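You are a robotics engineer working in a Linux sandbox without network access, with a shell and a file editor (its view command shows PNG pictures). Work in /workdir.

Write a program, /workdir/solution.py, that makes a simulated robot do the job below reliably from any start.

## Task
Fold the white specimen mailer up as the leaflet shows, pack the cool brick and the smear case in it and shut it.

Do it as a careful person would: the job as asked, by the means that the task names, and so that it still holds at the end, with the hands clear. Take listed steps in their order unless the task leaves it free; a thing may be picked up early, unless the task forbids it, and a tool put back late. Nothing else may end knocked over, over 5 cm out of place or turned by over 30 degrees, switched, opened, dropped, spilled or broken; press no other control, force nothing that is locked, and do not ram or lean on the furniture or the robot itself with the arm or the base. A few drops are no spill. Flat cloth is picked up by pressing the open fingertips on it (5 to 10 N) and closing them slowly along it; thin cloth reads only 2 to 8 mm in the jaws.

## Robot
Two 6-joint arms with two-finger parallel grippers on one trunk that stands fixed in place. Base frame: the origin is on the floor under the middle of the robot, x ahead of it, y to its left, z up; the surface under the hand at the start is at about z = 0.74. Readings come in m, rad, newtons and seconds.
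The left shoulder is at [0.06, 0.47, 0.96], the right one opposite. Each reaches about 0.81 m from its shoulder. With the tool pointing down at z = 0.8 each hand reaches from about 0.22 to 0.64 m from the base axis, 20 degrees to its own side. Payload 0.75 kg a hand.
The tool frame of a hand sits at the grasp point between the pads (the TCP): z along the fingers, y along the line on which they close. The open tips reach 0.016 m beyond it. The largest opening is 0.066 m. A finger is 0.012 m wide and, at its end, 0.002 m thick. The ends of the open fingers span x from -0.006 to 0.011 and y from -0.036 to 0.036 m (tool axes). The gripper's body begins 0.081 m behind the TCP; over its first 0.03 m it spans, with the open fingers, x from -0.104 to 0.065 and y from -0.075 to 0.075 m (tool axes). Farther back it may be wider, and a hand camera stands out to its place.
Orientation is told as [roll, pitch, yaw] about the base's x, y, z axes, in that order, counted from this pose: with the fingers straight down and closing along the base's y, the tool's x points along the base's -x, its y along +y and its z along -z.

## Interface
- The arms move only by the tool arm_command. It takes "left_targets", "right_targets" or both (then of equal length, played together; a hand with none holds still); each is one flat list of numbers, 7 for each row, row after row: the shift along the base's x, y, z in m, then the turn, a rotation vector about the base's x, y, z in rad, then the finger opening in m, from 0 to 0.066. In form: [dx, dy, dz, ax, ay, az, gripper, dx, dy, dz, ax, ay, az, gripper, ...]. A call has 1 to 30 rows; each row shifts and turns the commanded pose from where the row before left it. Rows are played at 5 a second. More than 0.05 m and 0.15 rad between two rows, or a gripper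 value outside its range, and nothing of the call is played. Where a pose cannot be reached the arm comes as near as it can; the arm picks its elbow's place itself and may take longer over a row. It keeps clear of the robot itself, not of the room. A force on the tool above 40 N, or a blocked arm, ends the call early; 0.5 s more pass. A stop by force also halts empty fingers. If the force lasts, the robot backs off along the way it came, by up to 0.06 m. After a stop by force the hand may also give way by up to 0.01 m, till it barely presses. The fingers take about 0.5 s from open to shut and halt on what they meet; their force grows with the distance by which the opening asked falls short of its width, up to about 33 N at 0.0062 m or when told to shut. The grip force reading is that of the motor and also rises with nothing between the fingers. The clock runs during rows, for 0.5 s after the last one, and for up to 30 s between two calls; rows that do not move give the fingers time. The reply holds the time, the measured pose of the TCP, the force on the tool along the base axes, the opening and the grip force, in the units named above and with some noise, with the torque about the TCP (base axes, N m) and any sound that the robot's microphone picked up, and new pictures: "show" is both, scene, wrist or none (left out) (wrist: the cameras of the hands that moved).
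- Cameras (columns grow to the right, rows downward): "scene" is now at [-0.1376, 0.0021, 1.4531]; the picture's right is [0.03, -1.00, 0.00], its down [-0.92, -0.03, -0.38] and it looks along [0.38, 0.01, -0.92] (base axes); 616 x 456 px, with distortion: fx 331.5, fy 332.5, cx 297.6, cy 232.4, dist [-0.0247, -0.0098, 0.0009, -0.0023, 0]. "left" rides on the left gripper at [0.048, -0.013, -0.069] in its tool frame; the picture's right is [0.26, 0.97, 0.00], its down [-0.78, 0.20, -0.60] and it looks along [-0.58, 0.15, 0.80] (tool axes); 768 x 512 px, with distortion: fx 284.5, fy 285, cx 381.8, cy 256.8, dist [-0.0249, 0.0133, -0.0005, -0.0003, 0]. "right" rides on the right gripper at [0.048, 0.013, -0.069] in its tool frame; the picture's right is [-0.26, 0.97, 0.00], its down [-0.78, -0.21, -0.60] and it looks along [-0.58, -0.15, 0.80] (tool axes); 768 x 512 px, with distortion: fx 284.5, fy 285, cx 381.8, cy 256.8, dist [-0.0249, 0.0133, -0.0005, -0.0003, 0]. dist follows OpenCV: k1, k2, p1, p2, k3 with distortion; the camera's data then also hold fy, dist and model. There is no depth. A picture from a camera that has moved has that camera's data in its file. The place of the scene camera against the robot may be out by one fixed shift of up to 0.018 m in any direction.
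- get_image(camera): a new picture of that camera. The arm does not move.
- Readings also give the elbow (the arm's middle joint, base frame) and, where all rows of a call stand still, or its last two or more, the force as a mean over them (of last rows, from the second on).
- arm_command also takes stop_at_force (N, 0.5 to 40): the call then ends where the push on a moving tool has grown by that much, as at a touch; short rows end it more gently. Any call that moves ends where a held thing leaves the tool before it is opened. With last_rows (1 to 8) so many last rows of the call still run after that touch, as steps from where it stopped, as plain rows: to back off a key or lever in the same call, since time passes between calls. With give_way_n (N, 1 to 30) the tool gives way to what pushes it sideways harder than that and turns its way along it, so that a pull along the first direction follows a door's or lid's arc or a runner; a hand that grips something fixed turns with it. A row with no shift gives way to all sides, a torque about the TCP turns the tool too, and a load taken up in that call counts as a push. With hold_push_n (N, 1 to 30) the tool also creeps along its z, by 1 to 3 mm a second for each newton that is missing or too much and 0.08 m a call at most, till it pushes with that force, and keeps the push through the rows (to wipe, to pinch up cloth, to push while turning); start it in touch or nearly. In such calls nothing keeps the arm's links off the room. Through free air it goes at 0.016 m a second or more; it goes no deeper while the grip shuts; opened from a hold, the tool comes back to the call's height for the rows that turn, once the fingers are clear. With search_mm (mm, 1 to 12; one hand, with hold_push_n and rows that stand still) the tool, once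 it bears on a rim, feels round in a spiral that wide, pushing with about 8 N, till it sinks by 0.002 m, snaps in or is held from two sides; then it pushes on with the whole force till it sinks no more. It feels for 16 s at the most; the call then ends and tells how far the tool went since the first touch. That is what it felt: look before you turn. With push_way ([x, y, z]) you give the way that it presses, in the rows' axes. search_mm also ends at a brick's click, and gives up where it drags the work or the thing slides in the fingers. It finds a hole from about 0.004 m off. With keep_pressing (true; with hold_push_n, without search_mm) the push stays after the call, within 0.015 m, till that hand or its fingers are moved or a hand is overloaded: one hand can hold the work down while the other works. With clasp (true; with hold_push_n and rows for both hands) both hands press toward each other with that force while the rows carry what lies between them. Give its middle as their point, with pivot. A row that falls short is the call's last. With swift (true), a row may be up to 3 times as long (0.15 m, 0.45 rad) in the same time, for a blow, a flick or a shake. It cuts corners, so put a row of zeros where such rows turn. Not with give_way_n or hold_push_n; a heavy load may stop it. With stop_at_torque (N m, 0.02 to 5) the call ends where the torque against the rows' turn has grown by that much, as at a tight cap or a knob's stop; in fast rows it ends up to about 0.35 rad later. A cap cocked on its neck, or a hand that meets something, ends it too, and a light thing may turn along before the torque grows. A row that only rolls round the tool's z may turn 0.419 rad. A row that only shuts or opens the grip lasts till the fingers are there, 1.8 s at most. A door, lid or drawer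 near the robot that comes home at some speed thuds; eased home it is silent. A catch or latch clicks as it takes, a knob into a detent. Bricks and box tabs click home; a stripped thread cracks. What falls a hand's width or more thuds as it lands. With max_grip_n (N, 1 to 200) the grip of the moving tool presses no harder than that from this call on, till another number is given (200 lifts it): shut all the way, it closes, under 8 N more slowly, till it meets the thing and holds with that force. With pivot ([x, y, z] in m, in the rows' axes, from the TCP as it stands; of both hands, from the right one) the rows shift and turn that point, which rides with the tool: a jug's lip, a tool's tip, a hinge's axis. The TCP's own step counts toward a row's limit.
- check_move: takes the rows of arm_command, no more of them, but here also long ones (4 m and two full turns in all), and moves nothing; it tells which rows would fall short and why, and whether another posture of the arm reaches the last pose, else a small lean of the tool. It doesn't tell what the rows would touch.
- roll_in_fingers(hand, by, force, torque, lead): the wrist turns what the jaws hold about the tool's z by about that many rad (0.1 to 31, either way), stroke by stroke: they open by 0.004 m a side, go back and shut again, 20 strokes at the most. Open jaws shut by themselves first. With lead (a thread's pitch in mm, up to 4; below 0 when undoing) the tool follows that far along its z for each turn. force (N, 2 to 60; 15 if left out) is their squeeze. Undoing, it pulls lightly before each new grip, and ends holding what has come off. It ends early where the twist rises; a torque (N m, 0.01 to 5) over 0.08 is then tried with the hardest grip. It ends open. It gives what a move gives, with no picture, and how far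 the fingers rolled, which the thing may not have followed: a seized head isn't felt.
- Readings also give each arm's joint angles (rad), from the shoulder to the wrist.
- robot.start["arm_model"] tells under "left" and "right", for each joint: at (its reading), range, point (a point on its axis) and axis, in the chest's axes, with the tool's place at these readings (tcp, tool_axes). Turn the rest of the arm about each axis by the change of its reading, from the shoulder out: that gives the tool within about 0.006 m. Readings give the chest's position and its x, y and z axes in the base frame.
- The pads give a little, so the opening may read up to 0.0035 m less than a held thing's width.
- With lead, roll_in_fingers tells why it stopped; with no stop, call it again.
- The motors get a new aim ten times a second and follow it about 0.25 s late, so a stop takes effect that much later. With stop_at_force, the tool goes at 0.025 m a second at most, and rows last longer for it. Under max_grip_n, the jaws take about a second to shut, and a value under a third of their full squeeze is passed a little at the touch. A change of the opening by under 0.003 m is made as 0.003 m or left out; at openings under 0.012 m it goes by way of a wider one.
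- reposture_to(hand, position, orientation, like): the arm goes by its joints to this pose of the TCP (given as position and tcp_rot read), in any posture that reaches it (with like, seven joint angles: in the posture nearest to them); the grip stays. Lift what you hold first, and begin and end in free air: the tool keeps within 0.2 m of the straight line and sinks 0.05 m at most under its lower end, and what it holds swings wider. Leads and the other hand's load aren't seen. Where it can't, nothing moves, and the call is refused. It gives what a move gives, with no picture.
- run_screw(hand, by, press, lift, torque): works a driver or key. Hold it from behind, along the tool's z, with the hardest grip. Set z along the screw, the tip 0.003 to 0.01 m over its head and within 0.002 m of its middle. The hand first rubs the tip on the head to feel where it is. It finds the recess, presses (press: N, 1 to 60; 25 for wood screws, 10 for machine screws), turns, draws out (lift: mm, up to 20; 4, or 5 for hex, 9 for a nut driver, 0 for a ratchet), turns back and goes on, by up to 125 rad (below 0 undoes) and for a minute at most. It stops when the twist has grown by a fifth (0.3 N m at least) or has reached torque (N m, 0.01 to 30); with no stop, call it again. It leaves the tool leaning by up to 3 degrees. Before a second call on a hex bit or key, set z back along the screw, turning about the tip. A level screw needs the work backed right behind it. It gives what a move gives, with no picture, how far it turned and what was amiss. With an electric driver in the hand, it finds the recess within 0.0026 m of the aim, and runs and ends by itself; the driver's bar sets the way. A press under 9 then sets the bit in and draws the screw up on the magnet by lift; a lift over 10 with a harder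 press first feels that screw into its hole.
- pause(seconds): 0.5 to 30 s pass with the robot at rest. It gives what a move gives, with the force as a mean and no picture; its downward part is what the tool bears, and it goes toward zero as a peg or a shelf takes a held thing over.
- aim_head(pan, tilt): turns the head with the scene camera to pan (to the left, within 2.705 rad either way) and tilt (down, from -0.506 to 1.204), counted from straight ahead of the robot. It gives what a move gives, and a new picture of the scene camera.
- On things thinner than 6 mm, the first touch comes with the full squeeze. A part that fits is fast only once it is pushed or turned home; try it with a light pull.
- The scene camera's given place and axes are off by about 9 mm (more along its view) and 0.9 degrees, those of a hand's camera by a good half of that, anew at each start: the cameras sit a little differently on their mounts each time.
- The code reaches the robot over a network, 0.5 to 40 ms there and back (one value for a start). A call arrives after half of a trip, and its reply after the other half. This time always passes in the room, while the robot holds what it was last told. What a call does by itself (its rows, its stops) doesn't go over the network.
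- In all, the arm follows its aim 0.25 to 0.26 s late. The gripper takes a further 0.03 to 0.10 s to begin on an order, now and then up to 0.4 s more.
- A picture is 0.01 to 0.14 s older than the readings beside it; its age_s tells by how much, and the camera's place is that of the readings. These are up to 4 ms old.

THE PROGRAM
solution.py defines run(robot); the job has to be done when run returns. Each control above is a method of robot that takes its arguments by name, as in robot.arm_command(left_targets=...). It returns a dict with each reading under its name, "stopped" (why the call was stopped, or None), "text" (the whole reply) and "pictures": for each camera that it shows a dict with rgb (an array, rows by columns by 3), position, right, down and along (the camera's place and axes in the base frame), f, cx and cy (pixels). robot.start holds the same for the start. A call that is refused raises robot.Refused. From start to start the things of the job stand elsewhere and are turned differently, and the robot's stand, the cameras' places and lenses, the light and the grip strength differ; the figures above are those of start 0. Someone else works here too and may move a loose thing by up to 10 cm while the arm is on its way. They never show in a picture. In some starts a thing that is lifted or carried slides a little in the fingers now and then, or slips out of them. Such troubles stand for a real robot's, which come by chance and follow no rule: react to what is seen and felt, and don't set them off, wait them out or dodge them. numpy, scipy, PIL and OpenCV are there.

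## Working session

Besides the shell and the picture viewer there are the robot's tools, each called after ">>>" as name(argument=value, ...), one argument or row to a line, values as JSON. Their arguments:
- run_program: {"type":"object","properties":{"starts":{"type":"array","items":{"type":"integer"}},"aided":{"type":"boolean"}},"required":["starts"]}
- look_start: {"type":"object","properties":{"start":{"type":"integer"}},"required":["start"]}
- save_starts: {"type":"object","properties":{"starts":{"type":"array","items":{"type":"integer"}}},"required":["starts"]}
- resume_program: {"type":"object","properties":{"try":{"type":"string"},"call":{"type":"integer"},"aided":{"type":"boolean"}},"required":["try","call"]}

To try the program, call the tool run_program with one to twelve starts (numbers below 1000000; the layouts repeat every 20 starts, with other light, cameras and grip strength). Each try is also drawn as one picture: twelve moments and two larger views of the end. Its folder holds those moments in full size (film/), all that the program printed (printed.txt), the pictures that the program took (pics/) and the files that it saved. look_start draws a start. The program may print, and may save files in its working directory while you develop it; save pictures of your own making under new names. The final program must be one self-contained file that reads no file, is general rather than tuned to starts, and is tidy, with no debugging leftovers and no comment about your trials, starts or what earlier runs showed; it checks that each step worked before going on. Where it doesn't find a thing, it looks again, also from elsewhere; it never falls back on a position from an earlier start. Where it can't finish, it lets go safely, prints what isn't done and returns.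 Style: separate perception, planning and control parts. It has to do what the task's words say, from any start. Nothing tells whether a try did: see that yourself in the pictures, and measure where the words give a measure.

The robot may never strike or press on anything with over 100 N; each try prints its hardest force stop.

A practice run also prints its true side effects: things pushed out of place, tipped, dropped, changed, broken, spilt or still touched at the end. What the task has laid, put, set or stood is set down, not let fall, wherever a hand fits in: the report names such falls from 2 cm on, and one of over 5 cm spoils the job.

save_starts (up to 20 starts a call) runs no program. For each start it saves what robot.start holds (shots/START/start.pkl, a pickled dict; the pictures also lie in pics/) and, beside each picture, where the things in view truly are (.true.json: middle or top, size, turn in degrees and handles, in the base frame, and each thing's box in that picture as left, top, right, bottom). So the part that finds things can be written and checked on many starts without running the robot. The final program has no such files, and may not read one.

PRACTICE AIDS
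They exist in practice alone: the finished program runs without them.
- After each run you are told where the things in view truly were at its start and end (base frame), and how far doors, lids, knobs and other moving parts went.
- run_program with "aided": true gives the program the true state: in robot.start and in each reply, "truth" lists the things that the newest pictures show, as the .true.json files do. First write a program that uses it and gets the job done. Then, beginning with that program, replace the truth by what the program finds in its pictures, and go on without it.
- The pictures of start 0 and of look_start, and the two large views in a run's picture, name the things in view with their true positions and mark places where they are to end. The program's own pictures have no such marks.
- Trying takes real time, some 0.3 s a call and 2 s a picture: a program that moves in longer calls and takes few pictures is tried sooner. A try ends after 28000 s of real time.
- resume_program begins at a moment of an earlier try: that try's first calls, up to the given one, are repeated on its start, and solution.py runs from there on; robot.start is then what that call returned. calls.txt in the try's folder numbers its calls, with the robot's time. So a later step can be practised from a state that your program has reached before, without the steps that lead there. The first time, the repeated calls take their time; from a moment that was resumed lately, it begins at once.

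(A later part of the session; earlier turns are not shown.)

```bash
cd /workdir; wc -l src/*.py dev/*.py solution.py; cat src/a_geometry.py; cat solution.py
```

```text
  290 src/a_geometry.py
  224 src/b_perception.py
  204 src/c_control.py
  166 src/d_plan.py
  118 src/e_job.py
   20 dev/base0.py
   14 dev/cam0.py
   64 dev/clear.py
   60 dev/dry.py
   67 dev/fit0.py
   16 dev/kin0.py
   33 dev/kin1.py
  134 dev/lib.py
   12 dev/sheet.py
   31 solution.py
 1453 total
"""Folds the specimen mailer, packs the cool brick and the smear case, and shuts the lid."""
from functools import lru_cache

import cv2
import numpy as np
from scipy.optimize import least_squares
from scipy.spatial import ConvexHull
from scipy.spatial.transform import Rotation

# ======================================================================================
# Geometry: frames, the arms, the hands and the mailer
# ======================================================================================

MM = 0.001
HANDS = ("left", "right")
SIDE = {"left": 1, "right": -1}
OTHER = {"left": "right", "right": "left"}
TABLE_Z = 0.74
OPEN = 0.066
TIP = np.array([3.5 * MM, 0, 16.5 * MM])
TIP_EDGES, TIP_THICKNESS = (-2 * MM, 9 * MM), 1.5 * MM


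class Unfinished(Exception):
    """A step of the job could not be done."""


def mm(*values):
    return np.array(values, float) * MM


def rot_x(a):
    c, s = np.cos(a), np.sin(a)
    return np.array([[1.0, 0, 0], [0, c, -s], [0, s, c]])


def rot_y(a):
    c, s = np.cos(a), np.sin(a)
    return np.array([[c, 0, s], [0, 1.0, 0], [-s, 0, c]])


def rot_z(a):
    c, s = np.cos(a), np.sin(a)
    return np.array([[c, -s, 0], [s, c, 0], [0, 0, 1.0]])


def rot_vec(v):
    return cv2.Rodrigues(np.asarray(v, float))[0]


def vec_rot(matrix):
    return Rotation.from_matrix(matrix).as_rotvec()


def unit(v):
    v = np.asarray(v, float)
    return v / np.linalg.norm(v)


def wrap(angle):
    return (angle + np.pi) % (2 * np.pi) - np.pi


class Pose:
    """A rigid placement: rotation matrix R and position p."""

    def __init__(self, p=(0, 0, 0), R=None):
        self.p = np.array(p, float)
        self.R = np.eye(3) if R is None else np.array(R, float)

    def __matmul__(self, other):
        if isinstance(other, Pose):
            return Pose(self.p + self.R @ other.p, self.R @ other.R)
        return np.asarray(other, float) @ self.R.T + self.p

    def inverse(self):
        return Pose(-self.R.T @ self.p, self.R.T)

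    def shifted(self, by):
        return Pose(self.p + by, self.R)

    def toward(self, other, share):
        turn = vec_rot(other.R @ self.R.T)
        return Pose(self.p + share * (other.p - self.p), rot_vec(share * turn) @ self.R)

    def gap(self, other):
        """Distance and angle to another pose."""
        return np.linalg.norm(other.p - self.p), np.linalg.norm(vec_rot(other.R @ self.R.T))


def nudge(six):
    """The small pose change given by a rotation vector and a shift."""
    return Pose(six[3:6], rot_vec(six[:3]))


def table_pose(x, y, yaw, z=TABLE_Z):
    return Pose((x, y, z), rot_z(yaw))


def yaw_of(pose):
    return np.arctan2(pose.R[1, 0], pose.R[0, 0])


# ---- the arms ----

FINGERS_DOWN = np.diag([-1.0, 1.0, -1.0])
UPPER_ARM, FOREARM, WRIST_TO_TCP = np.array([0.05955, 0, 0.3]), 0.3, 0.2
JOINT_RANGE = np.array([[-3.054, 3.054], [-1.815, 1.221], [0.035, 3.106],
                        [-3.054, 3.054], [-1.832, 2.199], [-3.054, 3.054]])


def shoulder(hand):
    return np.array([0.06, 0.47 * SIDE[hand], 0.96])


def arm_chain(hand, q):
    """Tool pose, and a point on each joint's axis with that axis, at joint angles q."""
    s = -SIDE[hand]
    waist = rot_z(s * q[0])
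    upper = waist @ rot_y(q[1])
    fore = upper @ rot_y(q[2])
    rolled = fore @ rot_z(s * q[3])
    tool = rolled @ rot_y(q[4]) @ rot_z(s * q[5])
    root = shoulder(hand)
    elbow = root + upper @ UPPER_ARM
    wrist = elbow + FOREARM * fore[:, 2]
    points = np.array([root, root, elbow, wrist, wrist, wrist])
    axes = np.array([(0, 0, s), waist[:, 1], waist[:, 1], s * fore[:, 2], rolled[:, 1], s * tool[:, 2]])
    return Pose(wrist + WRIST_TO_TCP * tool[:, 2], tool), points, axes


def forward(hand, q):
    return arm_chain(hand, q)[0]


def inverse(hand, pose, like=None):
    """Elbow-up joint angles for a tool pose, with the wrist posture nearest to `like`; None if too far."""
    s = -SIDE[hand]
    wrist = pose.p - WRIST_TO_TCP * pose.R[:, 2] - shoulder(hand)
    upper, bend = np.linalg.norm(UPPER_ARM), np.arctan2(UPPER_ARM[0], UPPER_ARM[2])
    cosine = (wrist @ wrist - upper ** 2 - FOREARM ** 2) / (2 * upper * FOREARM)
    if abs(cosine) > 1:
        return None
    heading, elbow = np.arctan2(wrist[1], wrist[0]), np.arccos(cosine)
    lift = (np.arctan2(np.hypot(wrist[0], wrist[1]), wrist[2]) - bend
            - np.arctan2(FOREARM * np.sin(elbow), upper + FOREARM * cosine))
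    rest = (rot_z(heading) @ rot_y(lift + elbow + bend)).T @ pose.R
    roll, pitch = np.arctan2(rest[1, 2], rest[0, 2]), np.arccos(np.clip(rest[2, 2], -1, 1))
    spin = np.arctan2(rest[2, 1], -rest[2, 0])
    plain = np.array([s * heading, lift, elbow + bend, s * roll, pitch, s * spin])
    if like is None:
        return plain
    flipped = np.r_[plain[:3], wrap(plain[3] + np.pi), -pitch, wrap(plain[5] + np.pi)]
    return min(plain, flipped, key=lambda q: np.abs(q - like).sum())


def joint_margin(q):
    return min((q - JOINT_RANGE[:, 0]).min(), (JOINT_RANGE[:, 1] - q).min())


def weight_torques(hand, q):
    """Rough torque of the arm's own weight about each joint."""
    tool, points, axes = arm_chain(hand, q)
    lumps = ((0.8, (points[1] + points[2]) / 2, 1), (0.9, (points[2] + points[4]) / 2, 2),
             (0.9, (points[4] + tool.p) / 2, 5))
    torques = np.zeros(6)
    for mass, centre, last in lumps:
        arm = centre - points[:last + 1]
        torques[:last + 1] += 9.8 * mass * (arm[:, 0] * axes[:last + 1, 1] - arm[:, 1] * axes[:last + 1, 0])
    return torques


def jacobian(hand, q, point=(0, 0, 0)):
    """Speed of a point of the tool (three rows) and turn of the tool (three rows) for each joint."""
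    tool, points, axes = arm_chain(hand, q)
    return np.vstack([np.cross(axes, tool @ point - points).T, axes.T])


# ---- the mailer: u runs from the front wall to the lid, v to the left, w up ----

CARD = 2.8 * MM
BASE_U, BASE_V = 56.5 * MM, 98.2 * MM
EAR_V, TOP_V, INNER_V, INNER_END = 94.8 * MM, 156.4 * MM, 163.1 * MM, 220.4 * MM
LID_U, TUCK_U, TUCK_END, WING_V = 114.4 * MM, 224.4 * MM, 276.9 * MM, 87.2 * MM


class Panel:
    """One flat piece of the blank: its outline (mm), and the crease that joins it to its parent."""

    def __init__(self, parent, pivot, axis, outline):
        self.parent = parent
        self.pivot = np.array([pivot[0], pivot[1], CARD / 2])
        self.axis = np.array([axis[0], axis[1], 0.0])
        points = np.array(outline, float) * MM
        ahead = np.roll(points, -1, 0)
        anticlockwise = (points[:, 0] * ahead[:, 1] - points[:, 1] * ahead[:, 0]).sum() > 0
        self.outline = points if anticlockwise else points[::-1]


def blank_panels():
    def both_sides(half):
        return half + [(u, -v) for u, v in half[::-1]]

    def both_ends(half):
        return half + [(-u, v) for u, v in half[::-1]]

    ear = [(59.5, 94.8), (59.5, 144.3), (63.5, 148.2), (96.7, 148.2), (110.8, 123.1), (112.6, 94.8)]
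    wing = [(117.2, 87.2), (118.8, 96), (122.6, 104), (129, 112), (137.8, 120), (149.6, 128.4),
            (163.7, 136.6), (200.9, 136.6), (218.4, 87.2)]
    panels = {
        "base": Panel(None, (0, 0), (1, 0), both_sides([(-56.5, 98.2), (56.5, 98.2)])),
        "front": Panel("base", (-BASE_U, 0), (0, 1), both_sides(
            [(-104.2, 3), (-107.5, 8.3), (-114.7, 11), (-114.7, 96.3), (-56.5, 96.3)])),
        "back": Panel("base", (BASE_U, 0), (0, -1), both_sides([(56.5, 96.3), (114.4, 96.3)])),
        "lid": Panel("back", (LID_U, 0), (0, -1), both_sides([(114.4, 88.3), (224.4, 88.3)])),
        "tuck": Panel("lid", (TUCK_U, 0), (0, -1), both_sides(
            [(224.4, 82.7), (255, 82.7), (263.5, 81), (270.5, 76.3), (275.2, 69.3), (276.9, 61)])),
    }
    for side, s in SIDE.items():
        def add(name, parent, v, outline):
            panels[f"{side} {name}"] = Panel(parent, (0, s * v), (s, 0), [(a, s * b) for a, b in outline])

        add("front ear", "front", EAR_V, [(-u, v) for u, v in ear])
        add("back ear", "back", EAR_V, ear)
        add("wing", "lid", WING_V, wing)
        add("outer", "base", BASE_V, both_ends([(58, 98.2), (58, 156.4)]))
        add("top", f"{side} outer", TOP_V, both_ends([(54, 156.4), (54, 163.1)]))
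        add("inner", f"{side} top", INNER_V, both_ends([(54, 163.1), (50.8, 220.4)]))
    return panels


PANELS = blank_panels()
CREASES = [name for name in PANELS if name != "base"]


def panel_poses(angles):
    """Where each panel is in the mailer's frame, for crease angles in degrees (flat where not given)."""
    poses = {"base": Pose()}
    for name in CREASES:
        panel = PANELS[name]
        turn = rot_vec(panel.axis * np.radians(angles.get(name, 0.0)))
        poses[name] = poses[panel.parent] @ Pose(panel.pivot - turn @ panel.pivot, turn)
    return poses


def inside_polygon(outline, points):
    a, b = outline[None], np.roll(outline, -1, 0)[None]
    x, y = points[:, :1], points[:, 1:2]
    straddles = (a[..., 1] > y) != (b[..., 1] > y)
    crossing = a[..., 0] + (y - a[..., 1]) * (b[..., 0] - a[..., 0]) / (b[..., 1] - a[..., 1] + 1e-12)
    return (straddles & (x < crossing)).sum(1) % 2 == 1


@lru_cache(None)
def panel_points(name):
    """Points spread over a panel and along its outline, halfway through the card."""
    outline = PANELS[name].outline
    low, high = outline.min(0) + 5 * MM, outline.max(0)
    grid = np.mgrid[low[0]:high[0]:12 * MM, low[1]:high[1]:12 * MM].reshape(2, -1).T
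    rim = [np.linspace(a, b, int(np.linalg.norm(b - a) / (6 * MM)) + 2)[1:]
           for a, b in zip(outline, np.roll(outline, -1, 0))]
    points = np.vstack([grid[inside_polygon(outline, grid)], *rim])
    return np.c_[points, np.full(len(points), CARD / 2)]


class Mailer:
    """The mailer's pose on the table and the angles of its creases."""

    def __init__(self, pose, angles=None):
        self.pose = pose
        self.angles = {**dict.fromkeys(CREASES, 0.0), **(angles or {})}

    def bent(self, angles):
        return Mailer(self.pose, {**self.angles, **angles})

    def panels(self):
        return {name: self.pose @ pose for name, pose in panel_poses(self.angles).items()}

    def points(self):
        return np.vstack([pose @ panel_points(name) for name, pose in self.panels().items()])


class Item:
    """A flat block to be packed; the x axis of its pose runs along its length."""

    def __init__(self, name, size):
        self.name, self.size, self.pose = name, size, None

    def points(self):
        return self.pose @ (np.mgrid[-0.5:0.5:9j, -0.5:0.5:5j, 1:1:1j].reshape(3, -1).T * self.size)
exec(open('/workdir/dev/lib.py').read())
def run(robot):
    rig=resume(robot,41,77); d=Dev(rig); B=d.B; H=rig.goal('left')
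    R0=attitude(8,-22,70); C=lowest_corner(R0,OPEN,(1,0,0)); c0=M(211,-108,0); n=np.array([np.cos(.34),-np.sin(.34),0])
    def R(out,th=0,lid=0): return d.B@placed(panel_poses(D(back=th,lid=lid))['lid']@(c0+n*out*MM),R0,C)
    def push(th,lid,P=10): return B.R@unit(M(56.5,-40,0)-panel_poses(D(back=th,lid=lid))['lid']@c0)*P
    rig.follow({'right':[R(0)]*2,'left':[H]},step=0.002,pushes={'right':push(0,0)+(0,0,-3),'left':d.brace('left',push(0,0))}); d.st('in','left')
    arc=[(th,min(0.8*th,10+0.2*th)) for th in (3,6,10,15,20)]
    rig.follow({'right':[R(0,*a) for a in arc]},step=0.005,pushes={'right':[push(*a) for a in arc]}); d.st('pried','right',C)
    T=rig.goal('right')
    rig.follow({'right':[T,T.shifted(B.R@M(22,-8,0)),T.shifted(B.R@M(25,-45,0))],'left':[H]},step=0.006,pushes={'left':(0,0,-14)},free=['right']); B=d.see(); d.st('off')
    U=178
    def G(back,lid,wing,depth,ramp,w):
        return d.B@panel_poses(D(back=back,lid=lid,right_wing=wing))['right wing']@placed(M(U,-136.6,0),attitude(0,ramp-90,0),M(3.5,-w/2,16.5-depth))
    R=attitude(0,-58,0)
    def E(v,z): return d.B@placed(M(U,v,z),R,M(3.5,-33,16.5))
    d.move('right',E(-152,25),OPEN)
    rig.follow({'right':[E(-146,8)]},step=0.008,free=True)
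    rig.follow({'right':[E(-143,2.5)]},step=0.003,free=True); d.st('low','right',M(3.5,-33,16.5))
    rig.follow({'right':[E(-123,2.5)]},step=0.004); d.st('under','right',M(3.5,-33,16.5))
    for a in ((5,12,5,17,25,66),(12,15,8,20,15,66),(20,18,10,25,8,66),(26,18,10,30,0,26),(32,16,8,30,0,8)):
        rig.follow({'right':[G(*a)]},{'right':a[-1]*MM},step=0.005); d.st(a,'right')
    rig.grip({'right':0}); d.st('pinch','right')
    def K(back,twist,wing=0,lid=6):
        T=G(back,lid,wing,30,0,2.8); return Pose(T.p,T.R@rot_z(np.radians(twist)))
    for a in ((45,10),(55,25),(65,30),(76,30)):
        rig.follow({'right':[K(*a)]},step=0.006); d.st(a,'right')
    rig.take(rig.robot.pause(seconds=8))
    for a in ((60,10),(45,0)):
        rig.follow({'right':[K(*a)]},step=0.006); d.st(a,'right')
    snap(rig,'up',('scene','right'))
```

```bash
cd /workdir; cat src/c_control.py src/d_plan.py
```

```text
# ======================================================================================
# Control
# ======================================================================================

MOVING_JOINTS = [0, 1, 3, 4, 5, 6]


class Arm:
    """One soft arm: where it is, what it was last told, and how far its joints trail their command."""

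    SAG = np.array([0, 2.6, 2.0, 0, 3.0, 0]) * 1e-3            # rad for each N m of weight
    DRAG = np.array([2.5, 3.2, 4.0, 2.6, 3.6, 3.2]) * 1e-3     # rad, against the joint's motion
    STIFFNESS = np.array([60.0, 260, 210, 30, 60, 10])         # N m for each rad
    GIVE = 0.2                                                 # share of the strain that the joints really move
    DRAG_BY_LOAD = np.array([0, 1.4, 1.05, 0, 0, 0]) * 1e-3

    def __init__(self, hand, reply):
        self.hand = hand
        self.read(reply)
        self.aim = self.reading
        self.grip = OPEN
        self.sense = np.zeros(6)
        self.restart()

    def read(self, reply):
        def value(name):
            return np.array(reply[f"{self.hand}_{name}"], float)

        self.reading = Pose(value("position"), Rotation.from_euler("xyz", value("tcp_rot")).as_matrix() @ FINGERS_DOWN)
        coarse = value("joint angles")[MOVING_JOINTS]
        off = forward(self.hand, coarse)
        error = np.r_[(self.reading.p - off.p) / 0.1e-3, vec_rot(self.reading.R @ off.R.T) / 0.5e-3]
        slopes = jacobian(self.hand, coarse) / np.array([0.1e-3] * 3 + [0.5e-3] * 3)[:, None]
        self.joints = coarse + np.linalg.solve(slopes.T @ slopes + np.eye(6) / 1.5e-3 ** 2, slopes.T @ error)
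        self.width, self.force = float(value("width")), value("contact_force")

    def lead(self, q, sense):
        """How far the command must be ahead of joint angles q that are moving in that sense."""
        load = weight_torques(self.hand, q)
        return -self.SAG * load + (self.DRAG + self.DRAG_BY_LOAD * np.abs(load)) * sense

    def commands(self, joint_path, pushes):
        """The aims that make the joints follow the path while the fingertips push with the given forces."""
        aims = []
        self.travel = np.zeros(6)
        for q, push in zip(joint_path, pushes):
            strain = jacobian(self.hand, q, TIP)[:3].T @ push / self.STIFFNESS
            moved = q + self.GIVE * strain - self.turning_point
            going = (np.abs(moved) > 1.2e-3) | (moved * self.sense > 0)
            sense = np.where(going, np.sign(moved), self.sense)
            self.travel = np.where(sense == self.sense, self.travel, 0) + np.abs(moved) * going
            self.turning_point, self.sense = self.turning_point + moved * going, sense
            aims.append(forward(self.hand, q + self.lead(q, self.sense) + strain))
            self.goal, self.push = q, np.array(push, float)
        return aims

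    def restart(self):
        """Plans the next move from where the arm is, not from where it was sent."""
        self.goal, self.turning_point, self.push = self.joints, self.joints, np.zeros(3)

    def learn(self):
        """After a move through free air, corrects the record of the command by where the arm came to rest."""
        told = inverse(self.hand, self.aim, self.joints)
        implied = self.joints + self.lead(self.joints, self.sense)
        if told is None or abs(self.joints[4]) < 0.15:
            self.aim = self.aim.toward(forward(self.hand, implied), 0.5)
        else:
            missed = implied - told
            trust = np.where((self.travel > 6e-3) | (np.abs(missed) > 0.012), 0.85, 0.4)
            self.aim = forward(self.hand, told + trust * missed)
        self.restart()


class Rig:
    """The robot's two arms and its cameras, in true coordinates."""

    def __init__(self, robot):
        self.robot = robot
        self.reply = robot.start
        self.calibration = Calibration()
        self.arms = {hand: Arm(hand, robot.start) for hand in HANDS}
        self.sounds = ""

    def take(self, reply):
        self.reply = reply
        for arm in self.arms.values():
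            arm.read(reply)

    def joints(self, hand):
        return self.arms[hand].joints + self.calibration.offsets(hand)

    def tool(self, hand):
        return forward(hand, self.joints(hand))

    def goal(self, hand):
        return forward(hand, self.arms[hand].goal + self.calibration.offsets(hand))

    def look(self, camera):
        picture = self.robot.get_image(camera=camera)["pictures"][camera]
        arm = self.arms.get(camera)
        view = View(camera, picture, arm.joints, arm.reading) if arm else View(camera, picture)
        view.pose = self.calibration.camera_pose(view)
        return view

    def solve_path(self, hand, poses):
        path, q = [], self.joints(hand)
        for pose in poses:
            q = inverse(hand, pose, q)
            if q is None or joint_margin(q - self.calibration.offsets(hand)) < 0.02:
                raise Unfinished(f"the {hand} hand cannot reach {np.round(pose.p, 3)}")
            path.append(q)
        return path

    def play(self, joint_paths, grips=None, free=True, pushes=None, **options):
        """Plays paths of true joint angles, one entry a row; `grips` holds an opening or one for each row."""
        count = max(len(path) for path in joint_paths.values())
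        rows = {}
        for hand, path in joint_paths.items():
            arm = self.arms[hand]
            path = [q - self.calibration.offsets(hand) for q in path]
            grip = np.atleast_1d((grips or {}).get(hand, arm.grip))
            aims = arm.commands(path, np.broadcast_to((pushes or {}).get(hand, np.zeros(3)), (len(path), 3)))
            rows[hand] = [(aims[min(k, len(aims) - 1)], grip[min(k, len(grip) - 1)]) for k in range(count)]
        rows = self.within_limits(rows)
        for first in range(0, len(next(iter(rows.values()))), 30):
            if not self.send({hand: part[first:first + 30] for hand, part in rows.items()}, options):
                return False
        if free is not False:
            for hand in (joint_paths if free is True else free):
                self.arms[hand].learn()
        return True

    def within_limits(self, rows):
        """Splits rows that are too long for the robot."""
        split = {hand: [] for hand in rows}
        before = {hand: self.arms[hand].aim for hand in rows}
        for step in zip(*rows.values()):
            step = dict(zip(rows, step))
            parts = max(int(np.max(np.divide(before[hand].gap(aim), (0.048, 0.145)))) + 1
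                        for hand, (aim, _) in step.items())
            for hand, (aim, grip) in step.items():
                split[hand] += [(before[hand].toward(aim, (k + 1) / parts), grip) for k in range(parts)]
                before[hand] = aim
        return split

    def send(self, rows, options):
        targets = {}
        for hand, part in rows.items():
            arm, flat = self.arms[hand], []
            for aim, grip in part:
                arm.grip = float(np.clip(grip, 0, OPEN))
                flat += [*(aim.p - arm.aim.p), *vec_rot(aim.R @ arm.aim.R.T), arm.grip]
                arm.aim = aim
            targets[f"{hand}_targets"] = [float(x) for x in flat]
        self.take(self.robot.arm_command(show="none", **targets, **options))
        text = self.reply["text"]
        for hand in rows:
            if self.reply["stopped"] or f"{hand} hand out of reach" in text:
                self.arms[hand].aim, self.arms[hand].sense = self.arms[hand].reading, np.zeros(6)
                self.arms[hand].restart()
        return not self.reply["stopped"] and "out of reach" not in text

    def follow(self, paths, grips=None, step=4 * MM, free=False, pushes=None, **options):
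        """Leads the hands in straight lines through their lists of poses, in step with each other.

        `grips` and `pushes` hold one value for a hand, or one for each of its poses.
        """
        count = max(len(path) for path in paths.values())

        def padded(values):
            return list(values) + [values[-1]] * (count - len(values))

        knots = {hand: [(self.goal(hand), self.arms[hand].grip, self.arms[hand].push)] + list(zip(
            padded(path), padded(np.atleast_1d((grips or {}).get(hand, self.arms[hand].grip))),
            padded(np.reshape((pushes or {}).get(hand, np.zeros(3)), (-1, 3))))) for hand, path in paths.items()}
        dense = {hand: [] for hand in paths}
        for k in range(count):
            parts = max(int(np.max(np.divide(own[k][0].gap(own[k + 1][0]), (step, min(0.13, 9 * step))))) + 1
                        for own in knots.values())
            for hand, own in knots.items():
                (pose, grip, push), (next_pose, next_grip, next_push) = own[k:k + 2]
                dense[hand] += [(pose.toward(next_pose, s), grip + s * (next_grip - grip), push + s * (next_push - push))
                                for s in np.arange(1, parts + 1) / parts]
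        return self.play({hand: self.solve_path(hand, [row[0] for row in rows]) for hand, rows in dense.items()},
                         {hand: [row[1] for row in rows] for hand, rows in dense.items()}, free,
                         {hand: [row[2] for row in rows] for hand, rows in dense.items()}, **options)

    def swing(self, hand, joint_path, opening):
        """Swings a hand through free air along a path of joint angles, easing into its end."""
        tail = [joint_path[-2] + share * (joint_path[-1] - joint_path[-2]) for share in (0.7, 1.0)]
        return self.play({hand: joint_path[1:-1] + tail}, {hand: opening})

    def settle(self, goals, tolerance=1.2 * MM, tries=3):
        """Creeps the last millimetres to the goals in free air."""
        for _ in range(tries):
            off = {hand: goal for hand, goal in goals.items() if self.tool(hand).gap(goal)[0] > tolerance}
            if not off:
                break
            self.follow({hand: [goal] for hand, goal in off.items()}, step=2 * MM, free=True)

    def grip(self, openings, rows=3, **options):
        self.send({hand: [(self.arms[hand].aim, width)] * rows for hand, width in openings.items()}, options)


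# ======================================================================================
# Planning
# ======================================================================================

def rpy_pose(position, roll, pitch, yaw):
    return Pose(position, rot_z(yaw) @ rot_y(pitch) @ rot_x(roll) @ FINGERS_DOWN)


def parked(hand):
    return rpy_pose((0.30, 0.40 * SIDE[hand], 1.0), 0, 0, 0)


def attitude(lean_u, lean_v, yaw):
    """Fingers down, turned by `yaw`, with the wrist leaning toward u and v; all in degrees.

    At no yaw the fingers close along v and the camera is on the robot's side.
    """
    return rot_vec(np.radians([-lean_v, lean_u, 0])) @ rot_z(np.radians(yaw)) @ FINGERS_DOWN


def lowest_corner(R, opening=0.0, outward=None):
    """The lowest corner of the fingertips (tool frame); of one pad only if the way `outward` to it is given."""
    sides = (1, -1) if outward is None else (np.sign(R[:, 1] @ outward),)
    across = opening / 2 + (TIP_THICKNESS if outward is None else 0)
    corners = np.array([(x, s * across, TIP[2]) for x in TIP_EDGES for s in sides])
    return corners[np.argmin(corners @ R[2])]


def placed(point, R, contact=TIP):
    """The tool pose that has `contact` (tool frame) at `point`."""
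    return Pose(np.asarray(point, float) - R @ contact, R)


def survey_poses(hand, blank):
    """Hand poses from which the camera sees the blank, in postures that differ in every joint."""
    s = SIDE[hand]
    shift = np.clip(s * blank.p[1], -0.02, 0.12)
    spots = [(0.30, 0.10, 0.93, 0, 0, 0.5), (0.33, 0.08, 0.92, -0.6, 0, 0), (0.30, 0.08, 0.84, -0.15, -0.3, -0.3),
             (0.36, 0.24, 0.87, -0.55, 0, -1.57), (0.33, 0.15, 0.96, 0.1, 0.2, -1.57),
             (0.44, 0.17, 0.90, -0.2, 0.3, -2.1), (0.42, 0.11, 0.92, -0.35, 0, -2.8)]
    return [rpy_pose((x, s * (y + shift), z), s * roll, pitch, s * yaw) for x, y, z, roll, pitch, yaw in spots]


def touching(point, R, opening=0.0):
    """The tool pose with the middle of the fingertips over `point` and their lowest corner at its height."""
    pose = placed(point, R)
    return pose.shifted((0, 0, point[2] - (pose @ lowest_corner(R, opening))[2]))


# ---- keeping clear ----

PLATFORM_FRONT, PLATFORM_TOP = 0.201, 0.848
LEAFLET_FOOT, LEAFLET_LEAN, LEAFLET_TOP = 0.60, np.radians(29), 1.02
FOREARM_RADIUS = 0.045


class Solid:
    """A convex part of the hand, spanned by boxes that are given as ranges of x, y and z in mm."""

    def __init__(self, *boxes):
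        corners = mm(*[(a, b, c) for x, y, z in boxes for a in x for b in y for c in z])
        hull = ConvexHull(corners)
        self.planes = np.unique(hull.equations.round(7), axis=0)
        edges = {tuple(sorted(face[[k, k - 1]])) for face in hull.simplices for k in range(3)}
        skin = np.vstack([np.linspace(corners[a], corners[b], int(np.linalg.norm(corners[a] - corners[b]) / 0.025) + 2)
                          for a, b in edges])
        self.skin = np.unique(skin.round(4), axis=0)

    def distances(self, points):
        return (points @ self.planes[:, :3].T + self.planes[:, 3]).max(1)


@lru_cache(None)
def hand_solids(hand, opening_mm):
    half, lens = opening_mm / 2, -13 * SIDE[hand]
    sections = (((-2, 9), 2, 16.5), ((-17, 17), 20, -20), ((-24, 25), 30, -40), ((-25, 25), 40, -81))
    fingers = [Solid(*[(x, (s * half, s * (half + thick)), (z,)) for x, thick, z in sections]) for s in (1, -1)]
    return fingers + [Solid(((-35, 22), (-75, 75), (-81, -120))),
                      Solid(((-120, -57), (-21, 21), (-87, -135)), ((-30,), (-21, 21), (-100, -135))),
                      Solid(((36, 65), (lens - 16, lens + 16), (-62, -110)), ((20,), (lens - 16, lens + 16), (-81, -110))),
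                      Solid(((-38, 38), (-38, 38), (-120, -235)))]


def hand_skin(hand, tool, opening):
    return tool @ np.vstack([solid.skin for solid in hand_solids(hand, round(opening / MM))])


class Room:
    """What a hand must keep clear of: the furniture, the given points, and the other hand."""

    def __init__(self, hand, points, other_joints, other_opening):
        self.hand = hand
        other = hand_skin(OTHER[hand], forward(OTHER[hand], other_joints), other_opening)
        self.points = np.vstack([points, other])
        self.margins = np.r_[np.full(len(points), CARD / 2), np.full(len(other), 12 * MM)]

    def gap(self, q, opening):
        tool, joints, _ = arm_chain(self.hand, q)
        x, _, z = hand_skin(self.hand, tool, opening).T
        leaflet = (LEAFLET_FOOT - x) * np.cos(LEAFLET_LEAN) + (z - TABLE_Z) * np.sin(LEAFLET_LEAN)
        gaps = [z.min() - TABLE_Z, np.maximum(x - PLATFORM_FRONT, z - PLATFORM_TOP).min(),
                np.maximum(leaflet, z - LEAFLET_TOP).min()]
        elbow, forearm = joints[2], joints[3] - joints[2]
        along = np.clip((self.points - elbow) @ forearm / FOREARM ** 2, 0, 1)
        gaps.append(np.linalg.norm(self.points - elbow - along[:, None] * forearm, axis=1).min() - FOREARM_RADIUS)
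        local = tool.inverse() @ self.points
        near = np.linalg.norm(local - (0, 0, -0.1), axis=1) < 0.19
        if near.any():
            gaps += [(solid.distances(local[near]) - self.margins[near]).min()
                     for solid in hand_solids(self.hand, round(opening / MM))]
        return min(gaps)


def joint_line(start, end):
    """Joint angles from `start` (left out) to `end`, one row apart."""
    count = 1 + int(np.max(np.abs(end - start) / (0.05, 0.06, 0.08, 0.12, 0.1, 0.12)))
    return list(np.linspace(start, end, count + 1)[1:])


def plan_transit(room, start, end, opening):
    """The shortest of several joint paths from `start` to `end` that keeps well clear of everything."""
    hand = room.hand

    def escapes(q):
        pose = forward(hand, q)
        shifts = [(0, 0, rise) for rise in (0.04, 0.09, 0.16)]
        shifts += [-back * pose.R[:, 2] for back in (0.05, 0.11)]
        shifts += [(-back, SIDE[hand] * out, rise) for back in (0, 0.05) for out, rise in ((0.08, 0.08), (0.15, 0.14))]
        found = [inverse(hand, pose.shifted(shift)) for shift in shifts]
        return [[]] + [[via] for via in found if via is not None and joint_margin(via) > 0.08 and via[4] > 0.2]

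    ends = [(forward(hand, q).p, room.gap(q, opening)) for q in (start, end)]
    known = {}

    def spare(a, b):
        """By how much the line from a to b has more room than is asked for; less is asked near the path's ends."""
        key = a.tobytes() + b.tobytes()
        if key not in known:
            known[key] = 0.0
            for q in joint_line(a, b):
                place = forward(hand, q).p
                asked = min([18 * MM] + [gap - 3 * MM + 0.15 * np.linalg.norm(place - p) for p, gap in ends])
                known[key] = min(known[key], room.gap(q, opening) - asked)
                if known[key] < -12 * MM:
                    break
        return known[key]

    aside = inverse(hand, parked(hand))
    routes = [[start, *out, *middle, *back, end] for out in escapes(start) for back in escapes(end) for middle in ([], [aside])]
    routes.sort(key=lambda route: sum(len(joint_line(a, b)) + 2 for a, b in zip(route, route[1:])))
    best, most = None, -12 * MM
    for route in routes:
        least = 0.0
        for a, b in zip(route, route[1:]):
            least = min(least, spare(a, b))
            if least <= most:
                break
        if least > most:
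            best, most = route, least
        if most >= 0:
            break
    if best is None:
        raise Unfinished(f"no free way for the {hand} hand")
    return [start] + [q for a, b in zip(best, best[1:]) for q in joint_line(a, b)]
```

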